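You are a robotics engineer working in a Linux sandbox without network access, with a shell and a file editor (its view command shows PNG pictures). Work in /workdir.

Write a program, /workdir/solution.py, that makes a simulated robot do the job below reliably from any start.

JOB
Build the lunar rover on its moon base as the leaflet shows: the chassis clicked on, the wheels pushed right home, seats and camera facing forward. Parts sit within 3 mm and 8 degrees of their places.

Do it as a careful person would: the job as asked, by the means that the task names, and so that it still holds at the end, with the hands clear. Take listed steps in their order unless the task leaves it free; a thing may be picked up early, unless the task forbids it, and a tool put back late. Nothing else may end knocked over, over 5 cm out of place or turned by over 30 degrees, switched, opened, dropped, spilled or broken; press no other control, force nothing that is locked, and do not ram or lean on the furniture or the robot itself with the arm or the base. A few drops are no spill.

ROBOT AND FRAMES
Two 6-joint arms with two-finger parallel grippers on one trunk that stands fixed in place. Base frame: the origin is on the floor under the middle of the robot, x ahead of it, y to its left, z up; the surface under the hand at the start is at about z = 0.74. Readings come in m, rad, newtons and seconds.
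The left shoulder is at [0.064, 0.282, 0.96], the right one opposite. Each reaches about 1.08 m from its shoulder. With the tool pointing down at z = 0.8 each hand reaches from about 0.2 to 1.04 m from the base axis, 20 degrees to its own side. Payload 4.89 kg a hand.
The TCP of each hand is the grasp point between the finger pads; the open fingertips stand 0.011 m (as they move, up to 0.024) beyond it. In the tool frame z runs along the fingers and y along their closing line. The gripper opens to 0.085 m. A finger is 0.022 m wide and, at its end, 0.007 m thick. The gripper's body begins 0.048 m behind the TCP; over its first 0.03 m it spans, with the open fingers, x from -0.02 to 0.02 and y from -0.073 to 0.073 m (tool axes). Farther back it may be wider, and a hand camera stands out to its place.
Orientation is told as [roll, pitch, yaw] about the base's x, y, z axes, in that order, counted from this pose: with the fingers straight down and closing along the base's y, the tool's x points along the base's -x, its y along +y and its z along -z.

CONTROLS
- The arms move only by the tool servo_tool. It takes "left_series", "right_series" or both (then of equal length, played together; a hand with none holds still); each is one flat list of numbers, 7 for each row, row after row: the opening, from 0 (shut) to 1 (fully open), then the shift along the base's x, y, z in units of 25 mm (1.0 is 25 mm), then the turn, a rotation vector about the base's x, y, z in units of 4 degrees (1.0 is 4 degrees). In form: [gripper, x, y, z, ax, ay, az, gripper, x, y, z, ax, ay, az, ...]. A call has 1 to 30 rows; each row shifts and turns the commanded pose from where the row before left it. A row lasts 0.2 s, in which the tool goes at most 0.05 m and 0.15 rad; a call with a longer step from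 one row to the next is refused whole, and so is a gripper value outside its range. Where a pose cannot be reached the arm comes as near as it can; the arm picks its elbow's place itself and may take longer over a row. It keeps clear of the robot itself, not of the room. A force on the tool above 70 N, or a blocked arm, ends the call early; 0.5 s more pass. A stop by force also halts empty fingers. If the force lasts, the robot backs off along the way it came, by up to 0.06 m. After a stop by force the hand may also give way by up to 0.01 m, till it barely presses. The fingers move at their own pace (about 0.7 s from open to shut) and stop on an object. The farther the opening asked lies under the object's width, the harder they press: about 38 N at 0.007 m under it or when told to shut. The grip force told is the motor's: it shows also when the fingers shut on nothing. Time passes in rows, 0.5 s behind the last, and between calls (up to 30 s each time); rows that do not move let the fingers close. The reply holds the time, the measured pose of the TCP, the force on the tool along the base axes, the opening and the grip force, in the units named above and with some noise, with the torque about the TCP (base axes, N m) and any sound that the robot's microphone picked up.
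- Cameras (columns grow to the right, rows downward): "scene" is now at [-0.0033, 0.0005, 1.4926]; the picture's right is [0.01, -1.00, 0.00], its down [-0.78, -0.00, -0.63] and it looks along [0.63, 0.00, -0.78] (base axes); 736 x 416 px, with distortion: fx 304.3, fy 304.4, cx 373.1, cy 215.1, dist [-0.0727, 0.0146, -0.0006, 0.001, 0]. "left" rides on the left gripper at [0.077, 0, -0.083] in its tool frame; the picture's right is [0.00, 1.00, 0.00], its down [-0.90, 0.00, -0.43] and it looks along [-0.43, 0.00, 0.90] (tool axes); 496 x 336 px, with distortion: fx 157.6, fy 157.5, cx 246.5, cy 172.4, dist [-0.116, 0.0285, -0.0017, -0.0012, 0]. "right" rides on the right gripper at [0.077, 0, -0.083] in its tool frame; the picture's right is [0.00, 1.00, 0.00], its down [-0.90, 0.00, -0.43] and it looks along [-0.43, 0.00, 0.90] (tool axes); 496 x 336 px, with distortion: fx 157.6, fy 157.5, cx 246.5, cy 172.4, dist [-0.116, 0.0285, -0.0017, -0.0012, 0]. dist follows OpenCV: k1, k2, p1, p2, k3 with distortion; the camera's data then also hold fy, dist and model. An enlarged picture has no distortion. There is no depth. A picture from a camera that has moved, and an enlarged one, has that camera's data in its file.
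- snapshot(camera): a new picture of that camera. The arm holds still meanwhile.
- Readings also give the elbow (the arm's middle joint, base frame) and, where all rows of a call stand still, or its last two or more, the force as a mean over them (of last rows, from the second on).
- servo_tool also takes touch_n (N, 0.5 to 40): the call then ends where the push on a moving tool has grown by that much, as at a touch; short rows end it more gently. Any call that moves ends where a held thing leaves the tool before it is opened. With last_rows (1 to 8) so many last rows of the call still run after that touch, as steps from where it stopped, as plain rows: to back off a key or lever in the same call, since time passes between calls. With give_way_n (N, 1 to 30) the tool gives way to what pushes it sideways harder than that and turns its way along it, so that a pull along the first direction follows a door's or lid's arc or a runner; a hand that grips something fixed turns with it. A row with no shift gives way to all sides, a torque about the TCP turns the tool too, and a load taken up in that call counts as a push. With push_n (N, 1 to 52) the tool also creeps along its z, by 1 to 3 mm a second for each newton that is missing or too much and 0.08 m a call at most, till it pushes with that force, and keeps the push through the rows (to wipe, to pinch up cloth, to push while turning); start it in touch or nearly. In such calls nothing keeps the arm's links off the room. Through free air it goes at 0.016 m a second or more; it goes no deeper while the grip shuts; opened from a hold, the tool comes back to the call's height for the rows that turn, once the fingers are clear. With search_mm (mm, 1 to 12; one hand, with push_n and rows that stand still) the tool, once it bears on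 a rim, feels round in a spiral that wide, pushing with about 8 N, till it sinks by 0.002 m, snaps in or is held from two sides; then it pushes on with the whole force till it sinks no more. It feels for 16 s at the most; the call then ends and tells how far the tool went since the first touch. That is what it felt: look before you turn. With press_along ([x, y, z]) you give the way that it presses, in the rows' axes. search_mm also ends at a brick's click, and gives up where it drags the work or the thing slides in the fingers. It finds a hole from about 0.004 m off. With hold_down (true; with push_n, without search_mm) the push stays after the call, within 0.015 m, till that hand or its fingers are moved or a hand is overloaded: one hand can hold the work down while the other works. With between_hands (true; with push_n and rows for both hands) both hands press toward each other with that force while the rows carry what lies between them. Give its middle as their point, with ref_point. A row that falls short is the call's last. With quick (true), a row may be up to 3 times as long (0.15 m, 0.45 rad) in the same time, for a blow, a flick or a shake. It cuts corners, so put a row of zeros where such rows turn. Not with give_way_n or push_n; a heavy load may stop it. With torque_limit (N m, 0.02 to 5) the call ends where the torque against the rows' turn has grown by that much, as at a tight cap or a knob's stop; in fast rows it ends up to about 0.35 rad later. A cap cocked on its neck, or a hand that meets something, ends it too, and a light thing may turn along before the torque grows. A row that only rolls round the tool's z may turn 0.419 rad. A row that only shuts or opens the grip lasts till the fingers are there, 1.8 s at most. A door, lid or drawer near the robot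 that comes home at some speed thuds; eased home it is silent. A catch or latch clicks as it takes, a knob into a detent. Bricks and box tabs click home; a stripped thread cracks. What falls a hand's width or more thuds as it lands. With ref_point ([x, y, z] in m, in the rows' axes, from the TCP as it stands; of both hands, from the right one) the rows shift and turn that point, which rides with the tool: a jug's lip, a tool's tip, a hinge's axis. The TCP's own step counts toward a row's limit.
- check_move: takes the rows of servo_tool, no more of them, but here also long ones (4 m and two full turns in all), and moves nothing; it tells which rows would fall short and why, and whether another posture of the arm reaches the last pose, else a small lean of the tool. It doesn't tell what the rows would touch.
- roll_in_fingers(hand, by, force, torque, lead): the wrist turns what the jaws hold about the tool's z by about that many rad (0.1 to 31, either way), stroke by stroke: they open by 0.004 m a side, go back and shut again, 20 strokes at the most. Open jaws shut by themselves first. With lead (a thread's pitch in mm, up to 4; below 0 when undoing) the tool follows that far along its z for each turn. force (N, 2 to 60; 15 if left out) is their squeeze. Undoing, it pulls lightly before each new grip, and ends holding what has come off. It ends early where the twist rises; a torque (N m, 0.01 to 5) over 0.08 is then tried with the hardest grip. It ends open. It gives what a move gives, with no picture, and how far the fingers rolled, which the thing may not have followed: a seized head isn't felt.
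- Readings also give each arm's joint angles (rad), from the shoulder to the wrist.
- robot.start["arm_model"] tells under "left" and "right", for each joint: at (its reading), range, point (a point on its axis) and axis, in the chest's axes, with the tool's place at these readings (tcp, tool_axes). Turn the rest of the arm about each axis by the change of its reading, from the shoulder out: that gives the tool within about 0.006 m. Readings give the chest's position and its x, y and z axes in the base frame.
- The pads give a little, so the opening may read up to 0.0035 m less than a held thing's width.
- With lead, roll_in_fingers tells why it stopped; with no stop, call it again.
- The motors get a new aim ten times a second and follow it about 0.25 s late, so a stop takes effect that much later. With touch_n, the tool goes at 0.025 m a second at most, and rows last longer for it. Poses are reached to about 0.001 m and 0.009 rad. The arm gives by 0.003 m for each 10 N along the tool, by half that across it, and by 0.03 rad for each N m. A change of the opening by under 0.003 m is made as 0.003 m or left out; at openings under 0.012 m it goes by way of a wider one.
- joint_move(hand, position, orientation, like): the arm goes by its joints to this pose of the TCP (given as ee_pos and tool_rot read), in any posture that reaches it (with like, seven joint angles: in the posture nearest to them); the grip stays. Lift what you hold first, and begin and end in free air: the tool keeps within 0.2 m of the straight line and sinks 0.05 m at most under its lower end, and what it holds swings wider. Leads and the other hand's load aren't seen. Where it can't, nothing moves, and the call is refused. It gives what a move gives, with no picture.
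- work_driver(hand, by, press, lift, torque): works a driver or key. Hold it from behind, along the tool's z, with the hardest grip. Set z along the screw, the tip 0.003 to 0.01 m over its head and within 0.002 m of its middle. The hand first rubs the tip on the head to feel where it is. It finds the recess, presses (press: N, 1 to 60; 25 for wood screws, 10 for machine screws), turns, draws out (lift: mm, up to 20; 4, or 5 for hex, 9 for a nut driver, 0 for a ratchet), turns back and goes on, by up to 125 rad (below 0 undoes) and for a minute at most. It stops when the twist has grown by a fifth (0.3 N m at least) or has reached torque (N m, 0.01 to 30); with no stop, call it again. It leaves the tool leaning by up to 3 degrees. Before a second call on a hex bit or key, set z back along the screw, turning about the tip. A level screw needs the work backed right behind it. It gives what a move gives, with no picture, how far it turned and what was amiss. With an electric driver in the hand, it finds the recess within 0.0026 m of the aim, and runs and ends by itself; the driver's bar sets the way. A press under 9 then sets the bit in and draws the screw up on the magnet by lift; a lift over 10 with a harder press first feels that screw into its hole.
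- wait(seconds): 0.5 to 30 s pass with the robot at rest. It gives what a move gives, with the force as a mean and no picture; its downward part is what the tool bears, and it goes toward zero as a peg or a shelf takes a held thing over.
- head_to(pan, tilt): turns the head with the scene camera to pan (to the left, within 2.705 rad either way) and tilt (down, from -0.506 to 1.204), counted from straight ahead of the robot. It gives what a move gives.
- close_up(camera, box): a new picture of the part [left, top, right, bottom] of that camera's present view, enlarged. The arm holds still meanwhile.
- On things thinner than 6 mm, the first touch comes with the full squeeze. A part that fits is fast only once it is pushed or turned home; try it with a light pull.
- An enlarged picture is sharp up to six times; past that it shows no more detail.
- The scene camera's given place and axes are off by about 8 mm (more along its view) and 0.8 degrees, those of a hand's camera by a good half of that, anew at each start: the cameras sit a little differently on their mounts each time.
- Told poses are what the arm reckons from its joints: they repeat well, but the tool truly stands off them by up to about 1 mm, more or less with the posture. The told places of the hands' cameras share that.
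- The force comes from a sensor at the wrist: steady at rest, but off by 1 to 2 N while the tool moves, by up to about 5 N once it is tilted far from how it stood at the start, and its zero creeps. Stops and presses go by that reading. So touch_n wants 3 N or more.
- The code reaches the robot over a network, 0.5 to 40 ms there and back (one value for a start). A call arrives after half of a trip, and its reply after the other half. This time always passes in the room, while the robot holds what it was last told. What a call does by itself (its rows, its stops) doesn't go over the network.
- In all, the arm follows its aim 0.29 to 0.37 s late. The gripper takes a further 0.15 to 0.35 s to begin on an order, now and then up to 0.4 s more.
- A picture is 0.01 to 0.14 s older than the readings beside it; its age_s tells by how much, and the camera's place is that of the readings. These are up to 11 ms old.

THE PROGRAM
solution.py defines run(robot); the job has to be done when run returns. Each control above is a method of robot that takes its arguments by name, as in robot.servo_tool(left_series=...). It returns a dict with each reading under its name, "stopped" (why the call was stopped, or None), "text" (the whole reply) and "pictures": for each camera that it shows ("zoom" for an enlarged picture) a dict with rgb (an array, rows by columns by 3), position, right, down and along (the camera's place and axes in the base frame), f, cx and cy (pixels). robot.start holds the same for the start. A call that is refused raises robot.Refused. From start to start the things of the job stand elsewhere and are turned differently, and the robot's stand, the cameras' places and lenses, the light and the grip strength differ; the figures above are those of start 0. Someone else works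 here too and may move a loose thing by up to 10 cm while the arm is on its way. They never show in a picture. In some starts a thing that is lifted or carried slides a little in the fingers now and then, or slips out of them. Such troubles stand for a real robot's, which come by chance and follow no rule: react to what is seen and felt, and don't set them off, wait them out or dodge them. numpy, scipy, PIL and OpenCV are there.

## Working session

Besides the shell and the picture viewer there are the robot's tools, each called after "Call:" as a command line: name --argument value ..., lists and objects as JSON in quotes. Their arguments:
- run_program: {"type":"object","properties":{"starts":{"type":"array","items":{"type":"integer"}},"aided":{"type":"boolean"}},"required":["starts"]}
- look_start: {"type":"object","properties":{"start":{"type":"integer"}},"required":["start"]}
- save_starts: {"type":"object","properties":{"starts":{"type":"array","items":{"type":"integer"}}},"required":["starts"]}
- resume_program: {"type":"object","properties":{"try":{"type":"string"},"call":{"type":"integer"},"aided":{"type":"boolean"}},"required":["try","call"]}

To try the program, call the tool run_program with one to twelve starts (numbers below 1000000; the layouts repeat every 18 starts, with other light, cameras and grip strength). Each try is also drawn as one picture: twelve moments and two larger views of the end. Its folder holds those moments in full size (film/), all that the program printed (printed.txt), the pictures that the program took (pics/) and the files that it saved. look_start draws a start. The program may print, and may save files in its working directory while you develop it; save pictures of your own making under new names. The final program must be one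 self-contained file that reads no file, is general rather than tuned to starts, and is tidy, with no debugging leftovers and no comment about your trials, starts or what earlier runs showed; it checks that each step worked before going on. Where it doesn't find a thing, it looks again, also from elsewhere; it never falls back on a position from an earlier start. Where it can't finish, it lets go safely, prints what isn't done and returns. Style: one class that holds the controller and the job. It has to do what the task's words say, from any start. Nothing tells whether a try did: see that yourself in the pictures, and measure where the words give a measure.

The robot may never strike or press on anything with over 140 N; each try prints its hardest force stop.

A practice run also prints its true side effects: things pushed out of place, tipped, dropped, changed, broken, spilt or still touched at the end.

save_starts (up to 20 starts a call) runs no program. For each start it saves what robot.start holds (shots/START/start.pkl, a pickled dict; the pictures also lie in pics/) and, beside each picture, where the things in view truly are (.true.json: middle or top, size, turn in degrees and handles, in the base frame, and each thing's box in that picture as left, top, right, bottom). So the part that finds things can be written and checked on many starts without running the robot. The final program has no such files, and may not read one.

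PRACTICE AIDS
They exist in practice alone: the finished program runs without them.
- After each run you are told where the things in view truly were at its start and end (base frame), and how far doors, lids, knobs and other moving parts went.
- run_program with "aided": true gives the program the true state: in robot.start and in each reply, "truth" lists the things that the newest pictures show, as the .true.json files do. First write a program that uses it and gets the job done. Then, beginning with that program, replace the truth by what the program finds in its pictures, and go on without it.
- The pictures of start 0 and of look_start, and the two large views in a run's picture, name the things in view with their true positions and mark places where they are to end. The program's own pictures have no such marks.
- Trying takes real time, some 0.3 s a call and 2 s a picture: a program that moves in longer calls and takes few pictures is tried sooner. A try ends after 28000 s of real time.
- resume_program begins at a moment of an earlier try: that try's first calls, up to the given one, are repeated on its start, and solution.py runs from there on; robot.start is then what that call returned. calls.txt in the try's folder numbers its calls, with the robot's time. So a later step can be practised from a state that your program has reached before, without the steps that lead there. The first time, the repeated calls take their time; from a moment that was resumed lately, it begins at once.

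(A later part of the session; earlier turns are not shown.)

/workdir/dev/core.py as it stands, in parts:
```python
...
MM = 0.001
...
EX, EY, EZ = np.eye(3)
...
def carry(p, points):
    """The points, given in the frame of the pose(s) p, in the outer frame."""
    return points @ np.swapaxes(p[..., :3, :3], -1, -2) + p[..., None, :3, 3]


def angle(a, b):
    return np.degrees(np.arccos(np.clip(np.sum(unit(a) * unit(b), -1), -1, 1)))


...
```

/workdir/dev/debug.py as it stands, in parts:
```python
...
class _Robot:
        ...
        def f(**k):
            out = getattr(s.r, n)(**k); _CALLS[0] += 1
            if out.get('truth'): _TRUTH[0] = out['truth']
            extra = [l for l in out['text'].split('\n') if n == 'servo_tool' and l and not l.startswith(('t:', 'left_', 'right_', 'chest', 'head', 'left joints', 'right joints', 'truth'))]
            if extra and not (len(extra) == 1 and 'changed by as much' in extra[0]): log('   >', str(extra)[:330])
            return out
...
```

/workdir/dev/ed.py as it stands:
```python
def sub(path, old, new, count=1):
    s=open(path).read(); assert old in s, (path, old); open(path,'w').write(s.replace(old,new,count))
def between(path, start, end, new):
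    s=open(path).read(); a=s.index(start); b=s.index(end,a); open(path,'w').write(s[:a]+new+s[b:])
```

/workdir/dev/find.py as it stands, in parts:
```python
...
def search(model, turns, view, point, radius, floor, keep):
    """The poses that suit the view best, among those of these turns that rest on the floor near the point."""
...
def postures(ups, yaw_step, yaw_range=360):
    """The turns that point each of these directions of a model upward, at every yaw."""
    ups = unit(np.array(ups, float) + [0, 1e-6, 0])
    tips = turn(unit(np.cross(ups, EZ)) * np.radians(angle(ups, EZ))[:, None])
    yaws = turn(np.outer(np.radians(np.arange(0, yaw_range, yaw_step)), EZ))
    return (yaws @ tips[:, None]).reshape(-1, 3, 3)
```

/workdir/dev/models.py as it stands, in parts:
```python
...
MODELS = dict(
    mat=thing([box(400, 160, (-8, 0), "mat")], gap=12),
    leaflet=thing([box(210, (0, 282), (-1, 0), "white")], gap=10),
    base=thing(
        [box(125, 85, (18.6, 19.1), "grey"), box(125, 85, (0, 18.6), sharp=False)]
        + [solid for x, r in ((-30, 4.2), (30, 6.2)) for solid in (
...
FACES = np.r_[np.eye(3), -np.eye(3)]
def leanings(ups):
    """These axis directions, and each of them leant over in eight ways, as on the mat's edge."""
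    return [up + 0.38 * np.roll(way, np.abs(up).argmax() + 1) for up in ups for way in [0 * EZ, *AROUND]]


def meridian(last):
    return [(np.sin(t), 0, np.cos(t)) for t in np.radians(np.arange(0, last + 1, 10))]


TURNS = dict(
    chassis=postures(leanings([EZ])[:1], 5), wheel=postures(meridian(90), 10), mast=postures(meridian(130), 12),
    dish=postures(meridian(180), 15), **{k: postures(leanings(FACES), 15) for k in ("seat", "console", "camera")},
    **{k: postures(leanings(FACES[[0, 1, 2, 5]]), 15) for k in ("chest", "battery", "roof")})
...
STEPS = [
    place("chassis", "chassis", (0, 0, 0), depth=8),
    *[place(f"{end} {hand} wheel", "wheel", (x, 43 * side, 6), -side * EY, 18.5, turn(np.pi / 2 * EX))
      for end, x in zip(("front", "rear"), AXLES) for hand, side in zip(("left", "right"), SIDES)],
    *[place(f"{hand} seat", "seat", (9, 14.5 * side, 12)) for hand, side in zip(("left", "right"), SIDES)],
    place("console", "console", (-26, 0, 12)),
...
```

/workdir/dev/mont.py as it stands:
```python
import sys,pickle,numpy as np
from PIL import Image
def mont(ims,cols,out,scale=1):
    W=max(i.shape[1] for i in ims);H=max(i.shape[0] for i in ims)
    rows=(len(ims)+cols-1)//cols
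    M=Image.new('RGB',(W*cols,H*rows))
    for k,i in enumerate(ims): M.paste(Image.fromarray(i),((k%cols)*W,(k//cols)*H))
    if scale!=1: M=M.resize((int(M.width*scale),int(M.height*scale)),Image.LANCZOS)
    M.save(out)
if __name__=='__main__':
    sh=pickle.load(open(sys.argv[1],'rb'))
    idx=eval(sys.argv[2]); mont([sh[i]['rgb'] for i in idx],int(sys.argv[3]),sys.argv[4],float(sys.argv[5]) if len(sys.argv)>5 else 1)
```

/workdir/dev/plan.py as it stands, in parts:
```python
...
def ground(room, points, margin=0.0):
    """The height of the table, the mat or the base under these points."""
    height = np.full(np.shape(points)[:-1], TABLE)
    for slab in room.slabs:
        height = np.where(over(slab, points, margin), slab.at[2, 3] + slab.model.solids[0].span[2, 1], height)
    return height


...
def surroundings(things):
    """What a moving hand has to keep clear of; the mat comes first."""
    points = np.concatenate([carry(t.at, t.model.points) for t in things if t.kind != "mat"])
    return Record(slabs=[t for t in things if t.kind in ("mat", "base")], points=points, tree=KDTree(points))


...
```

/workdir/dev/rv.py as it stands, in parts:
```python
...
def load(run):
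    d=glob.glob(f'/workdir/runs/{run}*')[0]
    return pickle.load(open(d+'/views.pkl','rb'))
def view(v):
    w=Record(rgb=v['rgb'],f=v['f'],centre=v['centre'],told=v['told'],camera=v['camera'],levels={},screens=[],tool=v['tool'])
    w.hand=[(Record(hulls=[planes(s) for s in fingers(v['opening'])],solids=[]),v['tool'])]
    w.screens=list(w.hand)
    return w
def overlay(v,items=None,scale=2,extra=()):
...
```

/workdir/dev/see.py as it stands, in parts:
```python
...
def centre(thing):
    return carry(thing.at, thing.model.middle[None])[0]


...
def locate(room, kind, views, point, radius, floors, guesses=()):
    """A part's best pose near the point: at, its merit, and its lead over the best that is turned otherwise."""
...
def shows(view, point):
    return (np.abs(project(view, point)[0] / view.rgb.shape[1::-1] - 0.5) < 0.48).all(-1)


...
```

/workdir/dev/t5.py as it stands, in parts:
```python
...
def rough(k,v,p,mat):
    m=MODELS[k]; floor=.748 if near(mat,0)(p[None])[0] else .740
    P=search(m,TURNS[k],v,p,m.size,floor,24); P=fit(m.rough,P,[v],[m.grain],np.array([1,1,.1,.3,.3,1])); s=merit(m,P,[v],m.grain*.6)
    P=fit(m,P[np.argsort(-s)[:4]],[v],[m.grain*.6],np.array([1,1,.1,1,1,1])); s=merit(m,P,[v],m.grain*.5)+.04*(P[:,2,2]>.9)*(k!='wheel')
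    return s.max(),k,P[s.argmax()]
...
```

Call:
run_program --starts '[5004,5007,5009,5011,5018,5021]'

```text
start 5004: the program ran to its end; ended at 943 s after 512 calls; force stops 0; side effects: none; picture: runs/040_start5004/film.png
truly, at the start (base frame, m): moon base middle [0.651, -0.018, 0.772], turned -95.0 degrees; rover wheel middle [0.497, -0.199, 0.772], turned -90.0 degrees; rover wheel middle [0.557, -0.199, 0.772], turned -90.0 degrees; rover wheel middle [0.497, -0.299, 0.772], turned -90.0 degrees; rover wheel middle [0.557, -0.299, 0.772], turned -90.0 degrees; rover seat middle [0.558, 0.384, 0.767], turned 127.0 degrees; rover seat middle [0.497, 0.35, 0.767], turned -95.0 degrees; control console middle [0.57, 0.315, 0.763], turned -88.0 degrees; sample chest middle [0.635, 0.414, 0.755], turned -170.0 degrees; rover camera middle [0.561, 0.222, 0.767], turned -78.0 degrees; battery block middle [0.488, -0.002, 0.763], turned -49.0 degrees; solar roof middle [0.767, -0.307, 0.755], turned -28.0 degrees; aerial mast middle [0.453, -0.314, 0.784], turned 7.0 degrees; aerial dish middle [0.579, -0.418, 0.755], turned -31.0 degrees; rover chassis middle [0.672, 0.27, 0.76], turned -87.0 degrees; rover leaflet middle [0.915, 0.114, 0.873], turned -92.0 degrees
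truly, at the end (base frame, m): moon base middle [0.65, -0.018, 0.772], turned -95.0 degrees; rover wheel middle [0.698, 0.042, 0.793], turned -95.0 degrees; rover wheel middle [0.612, 0.049, 0.793], turned -95.0 degrees; rover wheel middle [0.687, -0.086, 0.793], turned -95.0 degrees; rover wheel middle [0.601, -0.078, 0.793], turned -95.0 degrees; rover seat middle [0.663, -0.029, 0.819], turned -94.0 degrees; rover seat middle [0.634, -0.026, 0.819], turned -95.0 degrees; control console middle [0.651, 0.004, 0.815], turned -95.0 degrees; sample chest middle [0.655, 0.036, 0.81], turned 85.0 degrees; rover camera middle [0.658, 0.074, 0.819], turned -95.0 degrees; battery block middle [0.645, -0.07, 0.815], turned -95.0 degrees; solar roof middle [0.645, -0.071, 0.829], turned 85.0 degrees; aerial mast middle [0.642, -0.106, 0.836], turned 92.0 degrees; aerial dish middle [0.642, -0.106, 0.877], turned 69.0 degrees; rover chassis middle [0.65, -0.018, 0.8], turned -95.0 degrees
The rover is built.

start 5007: the program ran to its end; ended at 1057 s after 547 calls; force stops 0; side effects: none; picture: runs/040_start5007/film.png
truly, at the start (base frame, m): moon base middle [0.669, 0.058, 0.772], turned -101.0 degrees; rover wheel middle [0.495, -0.154, 0.772], turned -90.0 degrees; rover wheel middle [0.555, -0.153, 0.772], turned -90.0 degrees; rover wheel middle [0.496, -0.254, 0.772], turned -90.0 degrees; rover wheel middle [0.556, -0.253, 0.772], turned -90.0 degrees; rover seat middle [0.63, 0.482, 0.752], turned -176.0 degrees; rover seat middle [0.463, 0.482, 0.752], turned -55.0 degrees; control console middle [0.576, 0.456, 0.76], turned -144.0 degrees; sample chest middle [0.532, 0.328, 0.758], turned -132.0 degrees; rover camera middle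 [0.546, 0.242, 0.767], turned -84.0 degrees; battery block middle [0.492, -0.056, 0.763], turned -107.0 degrees; solar roof middle [0.568, -0.326, 0.755], turned -106.0 degrees; aerial mast middle [0.728, -0.227, 0.784], turned -90.0 degrees; aerial dish middle [0.675, -0.353, 0.763], turned -169.0 degrees; rover chassis middle [0.667, 0.316, 0.76], turned -87.0 degrees; rover board middle [0.609, 0.046, 0.748], turned -90.0 degrees
truly, at the end (base frame, m): moon base middle [0.669, 0.058, 0.772], turned -101.0 degrees; rover wheel middle [0.723, 0.113, 0.793], turned -101.0 degrees; rover wheel middle [0.638, 0.129, 0.793], turned -101.0 degrees; rover wheel middle [0.699, -0.013, 0.793], turned -101.0 degrees; rover wheel middle [0.614, 0.003, 0.793], turned -101.0 degrees; rover seat middle [0.652, 0.052, 0.819], turned -101.0 degrees; rover seat middle [0.681, 0.047, 0.819], turned -101.0 degrees; control console middle [0.673, 0.08, 0.815], turned -101.0 degrees; sample chest middle [0.679, 0.113, 0.81], turned 80.0 degrees; rover camera middle [0.685, 0.15, 0.819], turned -101.0 degrees; battery block middle [0.659, 0.008, 0.815], turned -101.0 degrees; solar roof middle [0.659, 0.008, 0.829], turned -100.0 degrees; aerial mast middle [0.652, -0.028, 0.836], turned -23.0 degrees; aerial dish middle [0.652, -0.028, 0.877], turned -149.0 degrees; rover chassis middle [0.669, 0.058, 0.8], turned -101.0 degrees
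The rover is built.

start 5009: the program ran to its end; ended at 969 s after 529 calls; force stops 0; side effects: none; picture: runs/040_start5009/film.png
truly, at the start (base frame, m): moon base middle [0.567, 0.063, 0.772], turned -92.0 degrees; rover wheel middle [0.426, -0.131, 0.772], turned -92.0 degrees; rover wheel middle [0.486, -0.133, 0.772], turned -92.0 degrees; rover wheel middle [0.423, -0.231, 0.772], turned -92.0 degrees; rover wheel middle [0.483, -0.233, 0.772], turned -92.0 degrees; rover seat middle [0.502, 0.45, 0.767], turned 174.0 degrees; rover seat middle [0.451, 0.386, 0.767], turned 1.0 degrees; control console middle [0.512, 0.375, 0.763], turned 72.0 degrees; sample chest middle [0.458, 0.337, 0.758], turned 62.0 degrees; rover camera middle [0.507, 0.285, 0.767], turned -14.0 degrees; battery block middle [0.707, 0.341, 0.763], turned -172.0 degrees; solar roof middle [0.407, 0.043, 0.755], turned 66.0 degrees; aerial mast middle [0.447, -0.054, 0.784], turned -92.0 degrees; aerial dish middle [0.677, -0.146, 0.763], turned 173.0 degrees; rover chassis middle [0.615, 0.332, 0.76], turned -89.0 degrees; rover board middle [0.547, 0.064, 0.748], turned -92.0 degrees
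truly, at the end (base frame, m): moon base middle [0.567, 0.063, 0.772], turned -92.0 degrees; rover wheel middle [0.612, 0.126, 0.793], turned -92.0 degrees; rover wheel middle [0.525, 0.128, 0.793], turned -92.0 degrees; rover wheel middle [0.608, -0.002, 0.793], turned -92.0 degrees; rover wheel middle [0.522, 0.0, 0.793], turned -92.0 degrees; rover seat middle [0.581, 0.054, 0.819], turned -92.0 degrees; rover seat middle [0.552, 0.055, 0.819], turned -92.0 degrees; control console middle [0.567, 0.086, 0.815], turned -92.0 degrees; sample chest middle [0.568, 0.118, 0.81], turned -92.0 degrees; rover camera middle [0.569, 0.155, 0.819], turned -92.0 degrees; battery block middle [0.565, 0.011, 0.815], turned 88.0 degrees; solar roof middle [0.565, 0.011, 0.829], turned 88.0 degrees; aerial mast middle [0.564, -0.025, 0.836], turned -38.0 degrees; aerial dish middle [0.564, -0.025, 0.877], turned -173.0 degrees; rover chassis middle [0.567, 0.063, 0.8], turned -92.0 degrees
Setback: the chassis isn't where it was
The rover is built.

start 5011: the program ran to its end; ended at 1057 s after 576 calls; force stops 0; side effects: none; picture: runs/040_start5011/film.png
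truly, at the start (base frame, m): moon base middle [0.682, 0.0, 0.772], turned -90.0 degrees; rover wheel middle [0.547, -0.198, 0.772], turned -90.0 degrees; rover wheel middle [0.607, -0.198, 0.772], turned -90.0 degrees; rover wheel middle [0.547, -0.298, 0.772], turned -90.0 degrees; rover wheel middle [0.607, -0.298, 0.772], turned -90.0 degrees; rover seat middle [0.59, 0.299, 0.767], turned 83.0 degrees; rover seat middle [0.566, 0.376, 0.767], turned -81.0 degrees; control console middle [0.642, 0.425, 0.747], turned 48.0 degrees; sample chest middle [0.512, 0.301, 0.758], turned -86.0 degrees; rover camera middle [0.643, 0.215, 0.767], turned -134.0 degrees; battery block middle [0.54, 0.061, 0.763], turned 178.0 degrees; solar roof middle [0.752, -0.2, 0.755], turned 125.0 degrees; aerial mast middle [0.664, -0.347, 0.784], turned 7.0 degrees; aerial dish middle [0.494, -0.374, 0.755], turned 100.0 degrees; rover chassis middle [0.743, 0.267, 0.76], turned -87.0 degrees; rover board middle [0.662, 0.0, 0.748], turned -90.0 degrees
truly, at the end (base frame, m): moon base middle [0.682, 0.0, 0.772], turned -90.0 degrees; rover wheel middle [0.725, 0.065, 0.793], turned -90.0 degrees; rover wheel middle [0.638, 0.064, 0.793], turned -90.0 degrees; rover wheel middle [0.726, -0.063, 0.793], turned -90.0 degrees; rover wheel middle [0.639, -0.064, 0.793], turned -90.0 degrees; rover seat middle [0.668, -0.008, 0.819], turned -89.0 degrees; rover seat middle [0.696, -0.009, 0.819], turned -90.0 degrees; control console middle [0.682, 0.022, 0.815], turned -89.0 degrees; sample chest middle [0.682, 0.056, 0.81], turned -90.0 degrees; rover camera middle [0.681, 0.093, 0.819], turned -90.0 degrees; battery block middle [0.682, -0.052, 0.815], turned 91.0 degrees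; solar roof middle [0.683, -0.052, 0.829], turned -89.0 degrees; aerial mast middle [0.683, -0.088, 0.836], turned 101.0 degrees; aerial dish middle [0.683, -0.088, 0.877], turned 130.0 degrees; rover chassis middle [0.682, 0.0, 0.8], turned -90.0 degrees
The rover is built.

start 5018: the program ran to its end; ended at 1265 s after 626 calls; force stops 0; side effects: none; picture: runs/040_start5018/film.png
truly, at the start (base frame, m): moon base middle [0.582, 0.0, 0.772], turned -90.0 degrees; rover wheel middle [0.447, -0.199, 0.772], turned -90.0 degrees; rover wheel middle [0.507, -0.199, 0.772], turned -90.0 degrees; rover wheel middle [0.447, -0.299, 0.772], turned -90.0 degrees; rover wheel middle [0.507, -0.299, 0.772], turned -90.0 degrees; rover seat middle [0.505, 0.415, 0.764], turned -146.0 degrees; rover seat middle [0.476, 0.362, 0.767], turned -2.0 degrees; control console middle [0.48, 0.283, 0.763], turned -21.0 degrees; sample chest middle [0.453, 0.416, 0.755], turned 149.0 degrees; rover camera middle [0.539, 0.152, 0.767], turned -4.0 degrees; battery block middle [0.472, 0.156, 0.763], turned 85.0 degrees; solar roof middle [0.395, 0.047, 0.753], turned -33.0 degrees; aerial mast middle [0.593, -0.288, 0.784], turned -180.0 degrees; aerial dish middle [0.541, -0.412, 0.757], turned 131.0 degrees; rover chassis middle [0.632, 0.303, 0.76], turned 67.0 degrees; folded blue t-shirt middle [0.787, 0.59, 0.771], turned -89.0 degrees
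truly, at the end (base frame, m): moon base middle [0.582, 0.0, 0.772], turned -90.0 degrees; rover wheel middle [0.625, 0.064, 0.793], turned -90.0 degrees; rover wheel middle [0.539, 0.064, 0.793], turned -90.0 degrees; rover wheel middle [0.625, -0.064, 0.793], turned -90.0 degrees; rover wheel middle [0.539, -0.064, 0.793], turned -90.0 degrees; rover seat middle [0.597, -0.009, 0.819], turned -90.0 degrees; rover seat middle [0.567, -0.009, 0.819], turned -90.0 degrees; control console middle [0.582, 0.022, 0.815], turned -90.0 degrees; sample chest middle [0.582, 0.055, 0.81], turned 90.0 degrees; rover camera middle [0.582, 0.092, 0.819], turned -90.0 degrees; battery block middle [0.582, -0.052, 0.815], turned 90.0 degrees; solar roof middle [0.582, -0.052, 0.829], turned -90.0 degrees; aerial mast middle [0.582, -0.088, 0.836], turned -93.0 degrees; aerial dish middle [0.582, -0.089, 0.877], turned -120.0 degrees; rover chassis middle [0.582, 0.0, 0.8], turned -90.0 degrees
Setback: the chassis slipped out of the fingers
The rover is built.

start 5021: the program ran to its end; ended at 987 s after 532 calls; force stops 0; side effects: none; picture: runs/040_start5021/film.png
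truly, at the start (base frame, m): moon base middle [0.672, -0.114, 0.772], turned -91.0 degrees; rover wheel middle [0.533, -0.31, 0.772], turned -91.0 degrees; rover wheel middle [0.593, -0.311, 0.772], turned -91.0 degrees; rover wheel middle [0.531, -0.41, 0.772], turned -91.0 degrees; rover wheel middle [0.591, -0.411, 0.772], turned -91.0 degrees; rover seat middle [0.572, 0.317, 0.752], turned -136.0 degrees; rover seat middle [0.556, 0.22, 0.767], turned -78.0 degrees; control console middle [0.589, 0.14, 0.763], turned 7.0 degrees; sample chest middle [0.611, 0.23, 0.758], turned 109.0 degrees; rover camera middle [0.595, 0.084, 0.767], turned -85.0 degrees; battery block middle [0.512, -0.03, 0.763], turned 97.0 degrees; solar roof middle [0.504, -0.505, 0.755], turned 114.0 degrees; aerial mast middle [0.787, -0.378, 0.784], turned -138.0 degrees; aerial dish middle [0.768, -0.473, 0.763], turned -89.0 degrees; rover chassis middle [0.717, 0.155, 0.76], turned -88.0 degrees; rover board middle [0.652, -0.114, 0.748], turned -91.0 degrees
truly, at the end (base frame, m): moon base middle [0.672, -0.114, 0.772], turned -91.0 degrees; rover wheel middle [0.716, -0.051, 0.793], turned -91.0 degrees; rover wheel middle [0.629, -0.049, 0.793], turned -91.0 degrees; rover wheel middle [0.714, -0.179, 0.793], turned -91.0 degrees; rover wheel middle [0.627, -0.177, 0.793], turned -91.0 degrees; rover seat middle [0.686, -0.123, 0.819], turned -90.0 degrees; rover seat middle [0.657, -0.123, 0.819], turned -90.0 degrees; control console middle [0.672, -0.092, 0.815], turned -91.0 degrees; sample chest middle [0.673, -0.059, 0.81], turned 89.0 degrees; rover camera middle [0.673, -0.021, 0.819], turned -91.0 degrees; battery block middle [0.671, -0.166, 0.815], turned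 89.0 degrees; solar roof middle [0.671, -0.166, 0.829], turned -91.0 degrees; aerial mast middle [0.67, -0.202, 0.836], turned -49.0 degrees; aerial dish middle [0.67, -0.202, 0.877], turned -61.0 degrees; rover chassis middle [0.672, -0.114, 0.8], turned -91.0 degrees
The rover is built.
```

```bash
cd /workdir/dev; python sm.py 040 | cut -c1-420
```

```text
== 040_start5004  950 #512 END [] t 943.1 [' 360']
   # 44 chassis: probes 1 # 97 > ['heard: snap']
== 040_start5007  953 #547 END [] t 1057.5 [' 359']
   # 39 chassis: probes 1 # 88 > ['heard: snap']
   #226 left seat: probes 0 #239 plan seat NONE 0.5s | seat side1 ax0 c9.3 tilt 30/60
   #288 right seat: probes 0 #292 plan seat NONE 0.1s | seat side1 ax1 c9.4 tilt 60/30
== 040_start5009  999 #529 END [] t 968.7 [' 332']
   # 36 chassis: probes 0 realign d[ 0.8  0.4 -0. ] s0.12 | # 65 SETBACK Setback("the chassis isn't where it was") sup 0.12057019427016509 ['build', 'take']
   # 79 chassis: probes 1 #128 > ['heard: snap']
   #263 left seat: probes 1 held d[-0.   0.7  2.5] r0.0 sup 0.75/0.87/0.90
== 040_start5011 1068 #576 END [] t 1057.3 [' 359']
   # 40 chassis: probes 1 # 85 > ['heard: snap']
   #297 console: probes 1 locate console n3 m0.66 lead0.09 T74 [64 | console side1 ax1 c2.5 tilt 29/45
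   #359 camera: probes 8 
== 040_start5018 1346 #626 END [] t 1265.3 [' 360']
   # 38 chassis: probes 0 # 55 > ['stopped in row 30 (left hand): the held thing left the tool; the commanded pose is now the measured one'] | # 55 SETBACK Setback('the chassis slipped out of the fingers') sup 0.8416547833928488 ['build', 'push_on', 'travel', 'move', 'play']
   # 70 chassis: probes 1 locate chassis n3 m0.47 lead0.01 T14 [61 | locate chassis n4 m0.43 lead0.01 T13 [61 | locate chassis n5 m0.44 lead0.02 T15 [59 | chassis side-1 ax1 c2.3 tilt 32/0 | #136 > ['heard: snap']
   #322 right seat: probes 0 #322 plan seat NONE 0.1s | #322 plan seat NONE 0.7s | seat side1 ax0 c8.1 tilt 31/38
   #419 camera: probes 7 held d[3.  0.4 0.1] r6.7 sup 0.38/0.50/0.70
== 040_start5021  928 #532 END [] t 987.4 [' 363']
   # 42 chassis: probes 1 # 97 > ['heard: snap']
   #264 right seat: probes 0 #268 plan seat NONE 0.1s | seat side1 ax1 c9.9 tilt 60/30
```

```bash
cd /workdir/dev; show(){ awk -v a=$2 -v b=$3 '{c=substr($0,7,4)+0} c>=a&&c<=b' ../runs/$1/log.txt | cut -c1-170; }; show 040_start5011 359 425 | head -70; echo ======; show 040_start5018 419 450 | head -40; echo =====; show 040_start5018 55 125 | grep -v "^.\{10\} *$" | head -50
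```

```text
 679 #359  rover d[0.5 0.4] yaw0.07 sup 0.70 
 679 #359  in_place chest n1 True [0.86 0.87 0.87 0.87 0.87 0.86]
 679 #359 STEP camera
 680 #359  plan camera side1 ax1 c-0.2 tilt 1/0 0.5s
 684 #363  realign d[-0.1  0.3  0. ] s0.83 
 687 #368  realign d[0.1 0.5 0.1] s0.80 
 689 #369  took camera w20.0 f17.2
 692 #372  held d[0.1 0.1 0. ] r0.0 sup 0.66/0.67/0.72 
 693 #372  rover d[-0.2 -0.3] yaw0.03 sup 0.74 
 698 #376  held d[ 0.1 -0.1  0.1] r-0.0 sup 0.73/0.72/0.78 
 701 #376  rover d[-0.2 -0. ] yaw0.02 sup 0.73 
 706 #379   contact 4.5 [-86.3   0.3  17.4] F [-1.1  0.2  2. ]
 710 #380   contact 6.5 [-1.4296118862417252e-21, -2.6833642600645143e-22, -0.9999999999999969] 1 [-86.5   0.1  17.1] F [-1.5  0.8  7. ]
 712 #383  held d[ 0.1 -0.1  0.1] r0.0 sup 0.73/0.74/0.67 
 714 #383  rover d[ 0.1 -0.2] yaw-0.00 sup 0.73 
 719 #385   contact 4.5 [-87.9  -0.3  17. ] F [-0.2  0.6  2.5]
 723 #386   contact 6.5 [-1.429629962225932e-21, -2.682401049646007e-22, -0.9999999999999968] 1 [-87.7  -0.5  16.8] F [-0.6 -0.3  5.7]
 725 #389  held d[ 0.  -0.1  0. ] r-0.0 sup 0.72/0.72/0.77 
 727 #389  rover d[-0.1  0.4] yaw-0.01 sup 0.76 
 731 #392   contact 4.5 [-84.5  -0.2  18.8] F [-0.9  0.4  2.1]
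 736 #393   contact 6.5 [-1.4296574809362185e-21, -2.6809339792066e-22, -0.9999999999999968] 1 [-84.4   0.1  18.7] F [-0.9 -0.3  5.6]
 739 #396  held d[-0.  0. -0.] r0.0 sup 0.74/0.74/0.82 
 740 #396  rover d[-0.1 -0.2] yaw0.03 sup 0.75 
 744 #398   contact 4.5 [-86.3   1.4  18.2] F [-0.9 -0.1  1.7]
 749 #399   contact 6.5 [-1.4295031545891802e-21, -2.689150680514586e-22, -0.9999999999999966] 1 [-86.2   0.9  17.7] F [-1.5 -1.5  7.4]
 754 #400   contact 6.5 [-1.4295031545891802e-21, -2.689150680514586e-22, -0.9999999999999966] 1 [-86.1   0.6  17.3] F [-1.2 -0.8  5.6]
 759 #401   contact 6.5 [-1.4295031545891802e-21, -2.689150680514586e-22, -0.9999999999999966] 1 [-86.3   0.4  17.1] F [-1.5 -0.8  5.7]
 761 #404  held d[ 0.  -0.1  0. ] r0.0 sup 0.71/0.70/0.66 
 764 #404  rover d[ 0.2 -0. ] yaw0.01 sup 0.74 
 768 #406   contact 4.5 [-86.4  -2.   17.9] F [-1.1  1.1  1.5]
 772 #407   contact 6.5 [-1.4294333008193971e-21, -2.69286132792057e-22, -0.9999999999999962] 1 [-86.4  -1.4  17.1] F [-1.5  1.3  5.4]
 776 #408   contact 6.5 [-1.4294333008193971e-21, -2.69286132792057e-22, -0.9999999999999962] 1 [-86.6  -1.   16.8] F [-1.8  1.   5.9]
 779 #411  held d[ 0. -0.  0.] r0.0 sup 0.69/0.68/0.68 
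 781 #411  rover d[-0.1 -0.1] yaw-0.02 sup 0.75 
 786 #414   contact 4.5 [-88.4   2.6  18.8] F [0.1 0.3 1.5]
 791 #415   contact 6.5 [-1.4295315399948682e-21, -2.6876413258736414e-22, -0.9999999999999961] 1 [-88.4   2.5  18.8] F [-0.4  1.5  4.9]
 793 #418  held d[ 0.  -0.1  0. ] r0.0 sup 0.68/0.69/0.78 
 795 #418  rover d[0.1 0.1] yaw0.01 sup 0.74 
 801 #422   contact 4.5 [-85.1  -1.8  18.2] F [-0.9  0.2  2.1]
 805 #423   contact 6.5 [-1.4294955492325256e-21, -2.689554935857177e-22, -0.9999999999999961] 1 [-85.6  -1.7  17.8] F [-1.6 -0.8  7.8]
======
1014 #419  rover d[0.1 0.1] yaw-0.05 sup 0.72 
1014 #419  in_place chest n1 True [0.82 0.82 0.82 0.82 0.82 0.82]
1014 #419 STEP camera
1021 #425  locate camera n2 m0.72 lead0.28 T0 [538.76 150.94 767.41]  2.7s
1025 #425  locate dish n2 m0.39 lead0.05 T114 [538.79 155.22 773.84]  3.7s
1033 #429  locate battery n2 m0.82 lead0.15 T0 [472.17 155.5  762.92]  1.7s
1034 #429  plan camera side1 ax1 c-0.1 tilt 0/0 0.5s
1037 #432  realign d[ 0.2 -0.2  0. ] s0.72 
1041 #437  realign d[0.2 0.1 0. ] s0.61 
1042 #438  took camera w19.9 f16.3
1047 #441  held d[3.  0.4 0.1] r6.7 sup 0.38/0.50/0.70 
1048 #441  rover d[-0.2  0. ] yaw0.04 sup 0.74 
1053 #445  held d[-0.  0. -0.] r0.0 sup 0.56/0.56/0.71 
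1055 #445  rover d[-0.1 -0.4] yaw0.04 sup 0.78 
1061 #448   contact 4.5 [-86.1  -0.4  21.9] F [-0.4  0.4  0.8]
1064 #449   contact 6.5 [-5.051713403441452e-22, -2.696161088331019e-22, -0.9999999999999954] 1 [-86.1  -0.2  21.8] F [-1.3  0.5  6.3]
=====
 139 # 55    > ['stopped in row 30 (left hand): the held thing left the tool; the commanded pose is now the measured one']
 139 # 55 SETBACK Setback('the chassis slipped out of the fingers') sup 0.8416547833928488 ['build', 'push_on', 'travel', 'move', 'play']
 150 # 70  flat mat 0.71 [561.02  -0.21 748.  ]
 151 # 70  flat leaflet 0.80 [791.51 -83.01 740.34]
 151 # 70  still base True [0.79]
 175 # 70 spot () 22s chassis wheel[ 506 -199] wheel[ 446 -199] wheel[ 507 -299] wheel[ 447 -299] seat[475 362] seat[505 416] console[478 282] chest[451 415] camera[539 1
 175 # 70 STEP chassis
 204 # 74  locate chassis n2 m0.51 lead0.02 T15 [616.53  -1.25 789.7 ]  22.7s
 242 # 76  locate chassis n3 m0.47 lead0.01 T14 [616.86  -1.16 789.42]  32.9s
 319 # 78  locate chassis n4 m0.43 lead0.01 T13 [616.28   7.79 790.28]  69.3s
 417 # 82  locate chassis n5 m0.44 lead0.02 T15 [596.46   0.25 804.11]  85.3s
 436 # 97  flat mat 0.71 [561.03  -0.21 748.  ]
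 436 # 97  flat leaflet 0.80 [791.5  -83.01 740.34]
 436 # 97  still base True [0.79]
 491 # 97 spot ['chassis'] 53s chassis[631  23] wheel[ 506 -199] wheel[ 446 -199] wheel[ 507 -299] wheel[ 447 -299] seat[475 362] seat[505 416] console[478 282] chest[451
 520 #104  locate chassis n2 m0.78 lead0.21 T32 [595.96  -0.78 803.64]  13.3s
 520 #104  plan chassis side-1 ax1 c2.3 tilt 32/0 0.1s
 529 #109  realign d[-0.8  1.7  0.3] s0.72 
 533 #114  realign d[-0.1  0.3  0.1] s0.60 
 534 #115  took chassis w56.2 f18.5
 537 #118  held d[ 0.   0.4 -0.8] r-0.0 sup 0.67/0.75/0.77 
 537 #118  rover d[-0.2  0.7] yaw-0.05 sup 0.95 
 541 #122  held d[ 0. -0.  0.] r-0.0 sup 0.75/0.77/0.77 
 541 #122  rover d[-0.2 -0. ] yaw0.01 sup 0.93 
 545 #124   contact 4.5 [0.  0.1 0.3] F [0.  1.5 1. ]
 549 #125   contact 6.5 [-5.036622560059414e-22, -2.7242478066873685e-22, -0.9999999999999992] 1 [ 0.1 -0.2  0.3] F [0.5 0.5 4.7]
```

```bash
cd /workdir/dev; show(){ awk -v a=$2 -v b=$3 '{c=substr($0,7,4)+0} c>=a&&c<=b' ../runs/$1/log.txt | sed 's/\[-[0-9.]*e-2[^]]*\] //' | cut -c1-170; }; show 040_start5011 424 445 | head -14; echo ======; show 040_start5018 449 505 | grep -v rover | head -40; grep -h -A8 "took camera" ../runs/03[56]*/log.txt ../runs/040*/log.txt | grep -m40 "contact 4.5" | cut -c10-80; cat rv.py | head -40
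```

```text
 808 #426  held d[ 0. -0.  0.] r0.0 sup 0.64/0.64/0.74 
 810 #426  rover d[ 0.1 -0.2] yaw-0.01 sup 0.74 
 814 #428   contact 4.5 [-88.1  -1.5  17.6] F [0.4 0.6 1.5]
 819 #429   contact 6.5 1 [-87.7  -1.   17.1] F [-0.2 -0.3  7.3]
 824 #430   contact 6.5 1 [-87.4  -0.8  16.3] F [0.1 2.  2.4]
 828 #431   contact 6.5 1 [-87.6  -0.9  10.8] F [-0.8  1.7  5.3]
 832 #432   contact 6.5 1 [-87.5  -0.8  10.8] F [-1.1 -0.9  7.7]
 837 #438  rover d[-0.2  0.3] yaw0.03 sup 0.72 
 837 #438  in_place camera n1 True [0.64 0.65 0.65 0.65 0.65 0.25]
 837 #438 STEP battery
 846 #444  locate battery n2 m0.80 lead0.15 T0 [540.78  61.27 763.2 ]  1.9s
 847 #444  plan battery side1 ax1 c1.8 tilt 15/15 1.1s
======
1064 #449   contact 6.5 1 [-86.1  -0.2  21.8] F [-1.3  0.5  6.3]
1067 #452  held d[-0.  0. -0.] r-0.0 sup 0.52/0.52/0.70 
1075 #456   contact 4.5 [-84.    0.3  22. ] F [-0.6  0.2  1.5]
1080 #457   contact 6.5 1 [-83.8   0.4  21.9] F [-1.3 -0.1  6.6]
1082 #460  held d[ 0. -0.  0.] r-0.0 sup 0.53/0.55/0.74 
1089 #462   contact 4.5 [-87.8  -0.6  22.1] F [-1.3  0.8  1.2]
1092 #463   contact 6.5 1 [-88.   -0.6  21.8] F [-1.6  0.8  6.7]
1094 #466  held d[-0. -0. -0.] r-0.0 sup 0.47/0.49/0.72 
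1102 #469   contact 4.5 [-86.7  -2.5  21.9] F [-0.8  1.1  1.1]
1106 #470   contact 6.5 1 [-86.2  -2.8  21.7] F [-1.3  0.9  6.1]
1108 #473  held d[ 0. -0.  0.] r0.0 sup 0.51/0.50/0.71 
1115 #476   contact 4.5 [-86.1   1.8  22. ] F [-0.7  0.2  1.3]
1119 #477   contact 6.5 1 [-86.1   2.1  21.8] F [-1.2 -1.1  6.8]
1121 #480  held d[ 0. -0.  0.] r0.0 sup 0.54/0.55/0.73 
1129 #483   contact 4.5 [-84.7  -1.5  22. ] F [-0.4  1.   1.3]
1133 #484   contact 6.5 1 [-84.2  -1.8  21.7] F [-1.6 -1.1  7.1]
1135 #487  held d[0. 0. 0.] r0.0 sup 0.61/0.61/0.71 
1144 #491   contact 4.5 [-89.4   1.7  20.8] F [-1.1 -0.2  0.2]
1147 #492   contact 6.5 1 [-90.1   1.   19.6] F [-2.5  0.1  5.7]
1151 #493   contact 6.5 1 [-90.    0.5  13.9] F [-0.9  0.5  6.9]
1155 #494   contact 6.5 1 [-89.9   0.4  13.9] F [-0.9  0.2  7.3]
1161 #500  in_place camera n1 True [0.62 0.62 0.62 0.62 0.31 0.29]
1161 #500 STEP battery
1162 #500  plan battery side1 ax1 c1.7 tilt 15/15 1.2s
1164 #503  realign d[-0.  -0.7  0.1] s0.93 
   contact 4.5 [-86.8   0.1  17.3] F [-1.2  0.3  1.1]
   contact 4.5 [-86.3   0.3  17.2] F [-0.9  0.4 -0.2]
   contact 4.5 [-86.3   0.1  17.8] F [-0.1  0.2  1.2]
   contact 4.5 [-85.8  -0.   11.5] F [ 0.6 -0.1  1.2]
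   contact 4.5 [-86.    0.2  17.2] F [ 1.5 -0.8 -0.8]
   contact 4.5 [-85.9  -0.3  17.6] F [-0.3 -0.5  0.8]
   contact 4.5 [-85.5  -0.1  17.3] F [-0.7 -0.   0.9]
   contact 4.5 [-86.7  -0.   17.5] F [-0.6  0.1  0.9]
   contact 4.5 [-86.3  -0.4  11.6] F [ 0.1 -0.1  1.4]
   contact 4.5 [-86.4   0.1  11.3] F [ 0.8 -0.4  1.2]
   contact 4.5 [-85.6   0.   17.1] F [ 0.5 -0.3  0.6]
   contact 4.5 [-86.4   0.2  11.8] F [0.7 0.4 0.3]
   contact 4.5 [-85.8  -0.3  17.1] F [-0.   0.6  0.7]
   contact 4.5 [-86.2   0.6  11.9] F [ 0.4 -0.8  1. ]
   contact 4.5 [-86.3   0.3  17.4] F [-1.1  0.2  2. ]
   contact 4.5 [-86.1  -0.4  21.9] F [-0.4  0.4  0.8]
   contact 4.5 [-86.3  -0.4  11.6] F [0.4 0.1 1. ]
"""helpers to replay recorded hand views"""
from job import *
import pickle,glob
from mont import mont
def load(run):
    d=glob.glob(f'/workdir/runs/{run}*')[0]
    return pickle.load(open(d+'/views.pkl','rb'))
def view(v):
    w=Record(rgb=v['rgb'],f=v['f'],centre=v['centre'],told=v['told'],camera=v['camera'],levels={},screens=[],tool=v['tool'])
    w.hand=[(Record(hulls=[planes(s) for s in fingers(v['opening'])],solids=[]),v['tool'])]
    w.screens=list(w.hand)
    return w
def overlay(v,items=None,scale=2,extra=()):
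    w=view(v)
    im=cv2.resize(np.ascontiguousarray(w.rgb),None,fx=scale,fy=scale,interpolation=cv2.INTER_CUBIC)
    if items is None:
        items=[(MODELS[k],at) for k,at,_ in v['things'] if k not in('mat','leaflet')]
        if v['load']: items.append((MODELS[v['load']],v['tool']@v['held']))
    for i,(model,T) in enumerate(items):
        if not shows(w,carry(T,model.rough.points)).any(): continue
        w.screens=w.hand+[x for j,x in enumerate(items) if j!=i and shows(w,carry(x[1],x[0].rough.points)).any()]
        f=match_edges(model,T[None],level(w,T[:3,3],0),2.5)
        for uv,wt,s,m in zip(f.uv[0],f.weight[0],f.sure[0],f.miss[0]):
            if wt>0:
                p=((uv+0.5)*scale-0.5)*16
                cv2.circle(im,(int(p[0]),int(p[1])),16,(0,255,0) if s>0.4 and abs(m)<1.5 else (255,0,255),-1,cv2.LINE_AA,4)
    cv2.putText(im,str(v['call']),(5,20),0,0.7,(255,255,0),2)
    return im
if __name__=='__main__':
    import sys
    V={v['call']:v for v in load(sys.argv[1])}
    calls=[int(c) for c in sys.argv[2].split(',')]
    sc=float(sys.argv[3]) if len(sys.argv)>3 else 1.5
    mont([overlay(V[c],scale=sc) for c in calls],2 if sc>1 else 3,'/tmp/o.png')
```

```bash
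cd /workdir/dev; export PYTHONPATH=.:$PYTHONPATH
cat > t61.py <<'E'
from rv import *
import time,see
np.set_printoptions(precision=3,suppress=True)
V={v['call']:v for v in load('040_start5018')}; print([c for c in V if 70<c<105])
cs=[c for c in V if 70<c<77]; T=[Record(kind=k,model=MODELS[k],at=a) for k,a,_ in V[cs[0]]['things'] if k!='chassis']; room=surroundings(T)
base=T[1]; home=base.at@STEPS[0].home; point=carry(home,MODELS['chassis'].middle[None])[0]
vs=[view(V[c]) for c in cs]
for v in vs: v.screens=v.hand+[(t.model,t.at) for t in T if t.kind!='mat' and shows(v,carry(t.at,t.model.rough.points)).any()]
floors=[*(ground(room,point)+MM*np.arange(0,65,16)),home[2,3]]
S=see.search; tt=[0]
def s2(*a):
    t=time.time(); r=S(*a); tt[0]+=time.time()-t; return r
see.search=s2
for name,turns in (('level',TURNS['chassis']),('rolled',postures([EZ,*(EZ+k*EY for k in(-.65,-.3,.3,.65)),EZ+.2*EX,EZ-.2*EX],5)),('rolled6',postures([EZ,*(EZ+k*EY for k in(-.5,.5)),EZ+.2*EX,EZ-.2*EX],6))):
    TURNS['chassis']=turns; tt[0]=0; t=time.time(); f=locate(room,'chassis',vs,point,.03,floors,[home]); print(name,len(turns),round(f.merit,2),round(f.lead,2),centre(f),f.at[2,:3],f'{time.time()-t:.0f}s search {tt[0]:.0f}s')
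mont([overlay(V[c],[(f.model,f.at)],1.5) for c in cs],2,'/tmp/o.png')
E
python t61.py
```

```text
[72, 74, 76, 78, 82, 101, 104]
level 72 0.47 0.01 [ 0.617 -0.001  0.79 ] [-0.002 -0.238  0.971] 19s search 2s
rolled 504 0.71 0.16 [0.596 0.    0.803] [-0.004 -0.53   0.848] 30s search 13s
rolled6 300 0.71 0.16 [0.596 0.    0.803] [-0.004 -0.53   0.848] 27s search 9s
```

View /tmp/o.png

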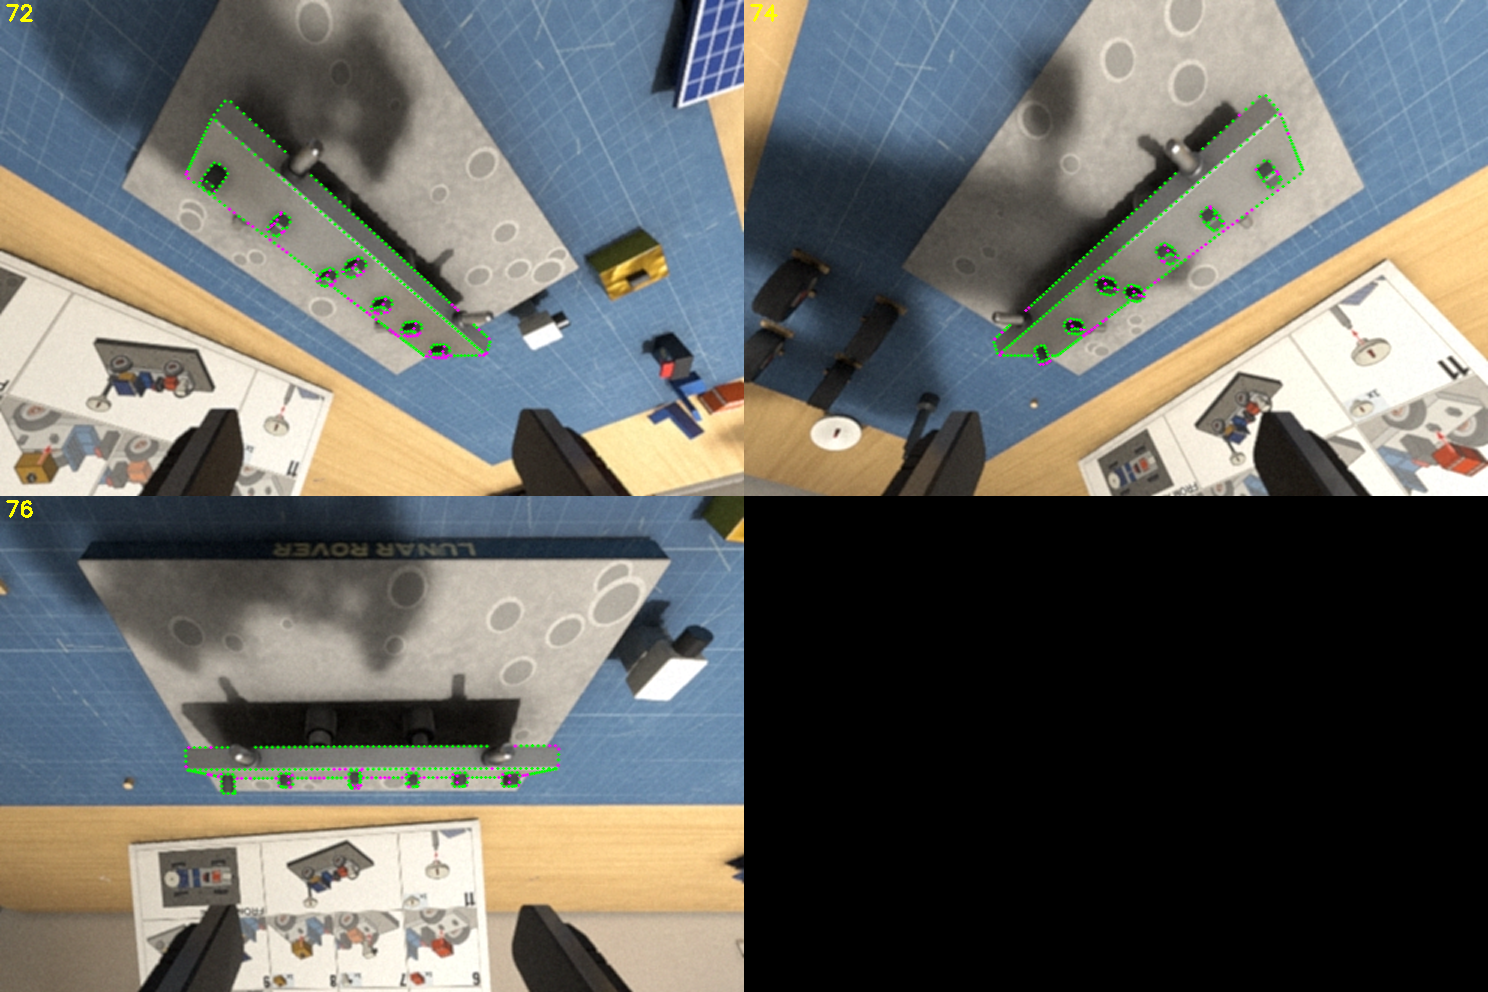

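```bash
cd /workdir/dev; export PYTHONPATH=.:$PYTHONPATH
python - <<'E'
from ed import *
between('models.py','TURNS = dict(','# The merit at which','''TURNS = dict(
    chassis=postures(EZ + np.r_[np.outer((0, -0.3, 0.3, -0.65, 0.65), EY), np.outer((-0.2, 0.2), EX)], 6),
    wheel=postures(meridian(90), 10), mast=postures(meridian(130), 12), dish=postures(meridian(180), 15),
    **{k: postures(leanings(FACES), 15) for k in ("seat", "console", "camera")},
    **{k: postures(leanings(FACES[[0, 1, 2, 5]]), 15) for k in ("chest", "battery", "roof")})

''')
E
cat > t62.py <<'E'
from rv import *
import time,sys,re
np.set_printoptions(precision=1,suppress=True)
for d in sorted(glob.glob('/workdir/runs/0[234]*/views.pkl'))[::-1][int(sys.argv[1]):36:2]:
    run=d.split('/')[-2]; log=open(d[:-9]+'log.txt').read(); m=re.search(r'# *(\d+) +locate chassis n2 m([\d.]+) lead([\d.]+) T(\d+) \[(.*?)\]',log)
    if not m: continue
    V=pickle.load(open(d,'rb')); R=[v for v in V if v['call']<=int(m[1])][-2:]
    T=[Record(kind=k,model=MODELS[k],at=a) for k,a,_ in R[0]['things'] if k!='chassis']; room=surroundings(T); g=next(a for k,a,_ in R[0]['things'] if k=='chassis')
    vs=[view(v) for v in R]; point=carry(g,MODELS['chassis'].middle[None])[0]
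    for v in vs: v.screens=v.hand+[(t.model,t.at) for t in T if t.kind!='mat' and shows(v,carry(t.at,t.model.rough.points)).any()]
    t=time.time(); f=locate(room,'chassis',vs,point,.02,[ground(room,point)-.002],[])
    print(run,m[2],m[3],m[4],'->',f'{f.merit:.2f} {f.lead:.2f} T{angle(f.at[:3,2],EZ):.0f}',centre(f)*1e3-np.array(m[5].split(),float),f'{time.time()-t:.0f}s',flush=True)
E
(OMP_NUM_THREADS=1 timeout 560 python t62.py 0 > /tmp/a.txt 2>&1 & OMP_NUM_THREADS=1 timeout 560 python t62.py 1 > /tmp/b.txt 2>&1; wait); cat /tmp/a.txt /tmp/b.txt
```

```text
040_start5021 0.78 0.20 0 -> 0.78 0.20 T0 [-0.  0.  0.] 8s
040_start5011 0.75 0.30 0 -> 0.75 0.30 T0 [ 0.  0. -0.] 8s
040_start5007 0.74 0.20 0 -> 0.74 0.32 T0 [-0.  0. -0.] 7s
036_start2061 0.73 0.19 0 -> 0.73 0.19 T0 [ 0. -0.  0.] 6s
036_start2029 0.76 0.25 0 -> 0.76 0.32 T0 [ 0. -0. -0.] 6s
036_start2026 0.74 0.19 0 -> 0.74 0.19 T0 [0. 0. 0.] 6s
035_start2043 0.72 0.19 0 -> 0.72 0.19 T0 [ 0. -0. -0.] 7s
035_start2021 0.76 0.32 0 -> 0.76 0.32 T0 [0. 0. 0.] 7s
035_start2018 0.70 0.28 0 -> 0.70 0.26 T0 [ 0.  0. -0.] 7s
029_start175 0.74 0.25 0 -> 0.74 0.28 T0 [-0.  0.  0.] 6s
029_start167 0.75 0.31 0 -> 0.75 0.31 T0 [-0. -0.  0.] 7s
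029_start164 0.72 0.18 0 -> 0.72 0.25 T0 [ 0. -0. -0.] 7s
028_start153 0.75 0.19 0 -> 0.75 0.19 T0 [ 0. -0. -0.] 6s
028_start149 0.74 0.32 0 -> 0.74 0.32 T0 [ 0. -0. -0.] 7s
028_start146 0.71 0.17 1 -> 0.71 0.17 T1 [ 0.  0. -0.] 7s
027_start142 0.75 0.23 0 -> 0.75 0.31 T0 [ 0. -0. -0.] 6s
040_start5018 0.73 0.22 0 -> 0.73 0.22 T0 [0. 0. 0.] 7s
040_start5009 0.78 0.21 0 -> 0.78 0.33 T0 [-0.  0.  0.] 8s
040_start5004 0.74 0.19 0 -> 0.74 0.19 T0 [ 0. -0. -0.] 7s
036_start2042 0.73 0.16 0 -> 0.73 0.17 T0 [ 0.  0. -0.] 7s
036_start2028 0.70 0.16 0 -> 0.70 0.16 T0 [-0.   0.1 -0. ] 7s
036_start2022 0.74 0.20 0 -> 0.74 0.20 T0 [ 0. -0.  0.] 6s
035_start2024 0.54 0.10 1 -> 0.54 0.15 T1 [-0. -0. -0.] 8s
035_start2020 0.70 0.17 0 -> 0.70 0.17 T0 [-0.  0.  0.] 6s
035_start2017 0.73 0.19 0 -> 0.73 0.19 T0 [ 0.  0. -0.] 5s
029_start170 0.76 0.22 0 -> 0.76 0.27 T0 [-0. -0. -0.] 6s
029_start165 0.73 0.28 0 -> 0.74 0.28 T0 [ 0.  0. -0.] 6s
029_start162 0.74 0.32 0 -> 0.74 0.27 T0 [0. 0. 0.] 7s
028_start151 0.72 0.28 0 -> 0.72 0.28 T0 [0. 0. 0.] 6s
028_start147 0.81 0.33 0 -> 0.81 0.25 T0 [ 0.  0. -0.] 6s
028_start144 0.77 0.20 0 -> 0.77 0.20 T0 [0. 0. 0.] 7s
027_start141 0.69 0.27 0 -> 0.69 0.27 T0 [ 0.  0. -0.] 7s
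```

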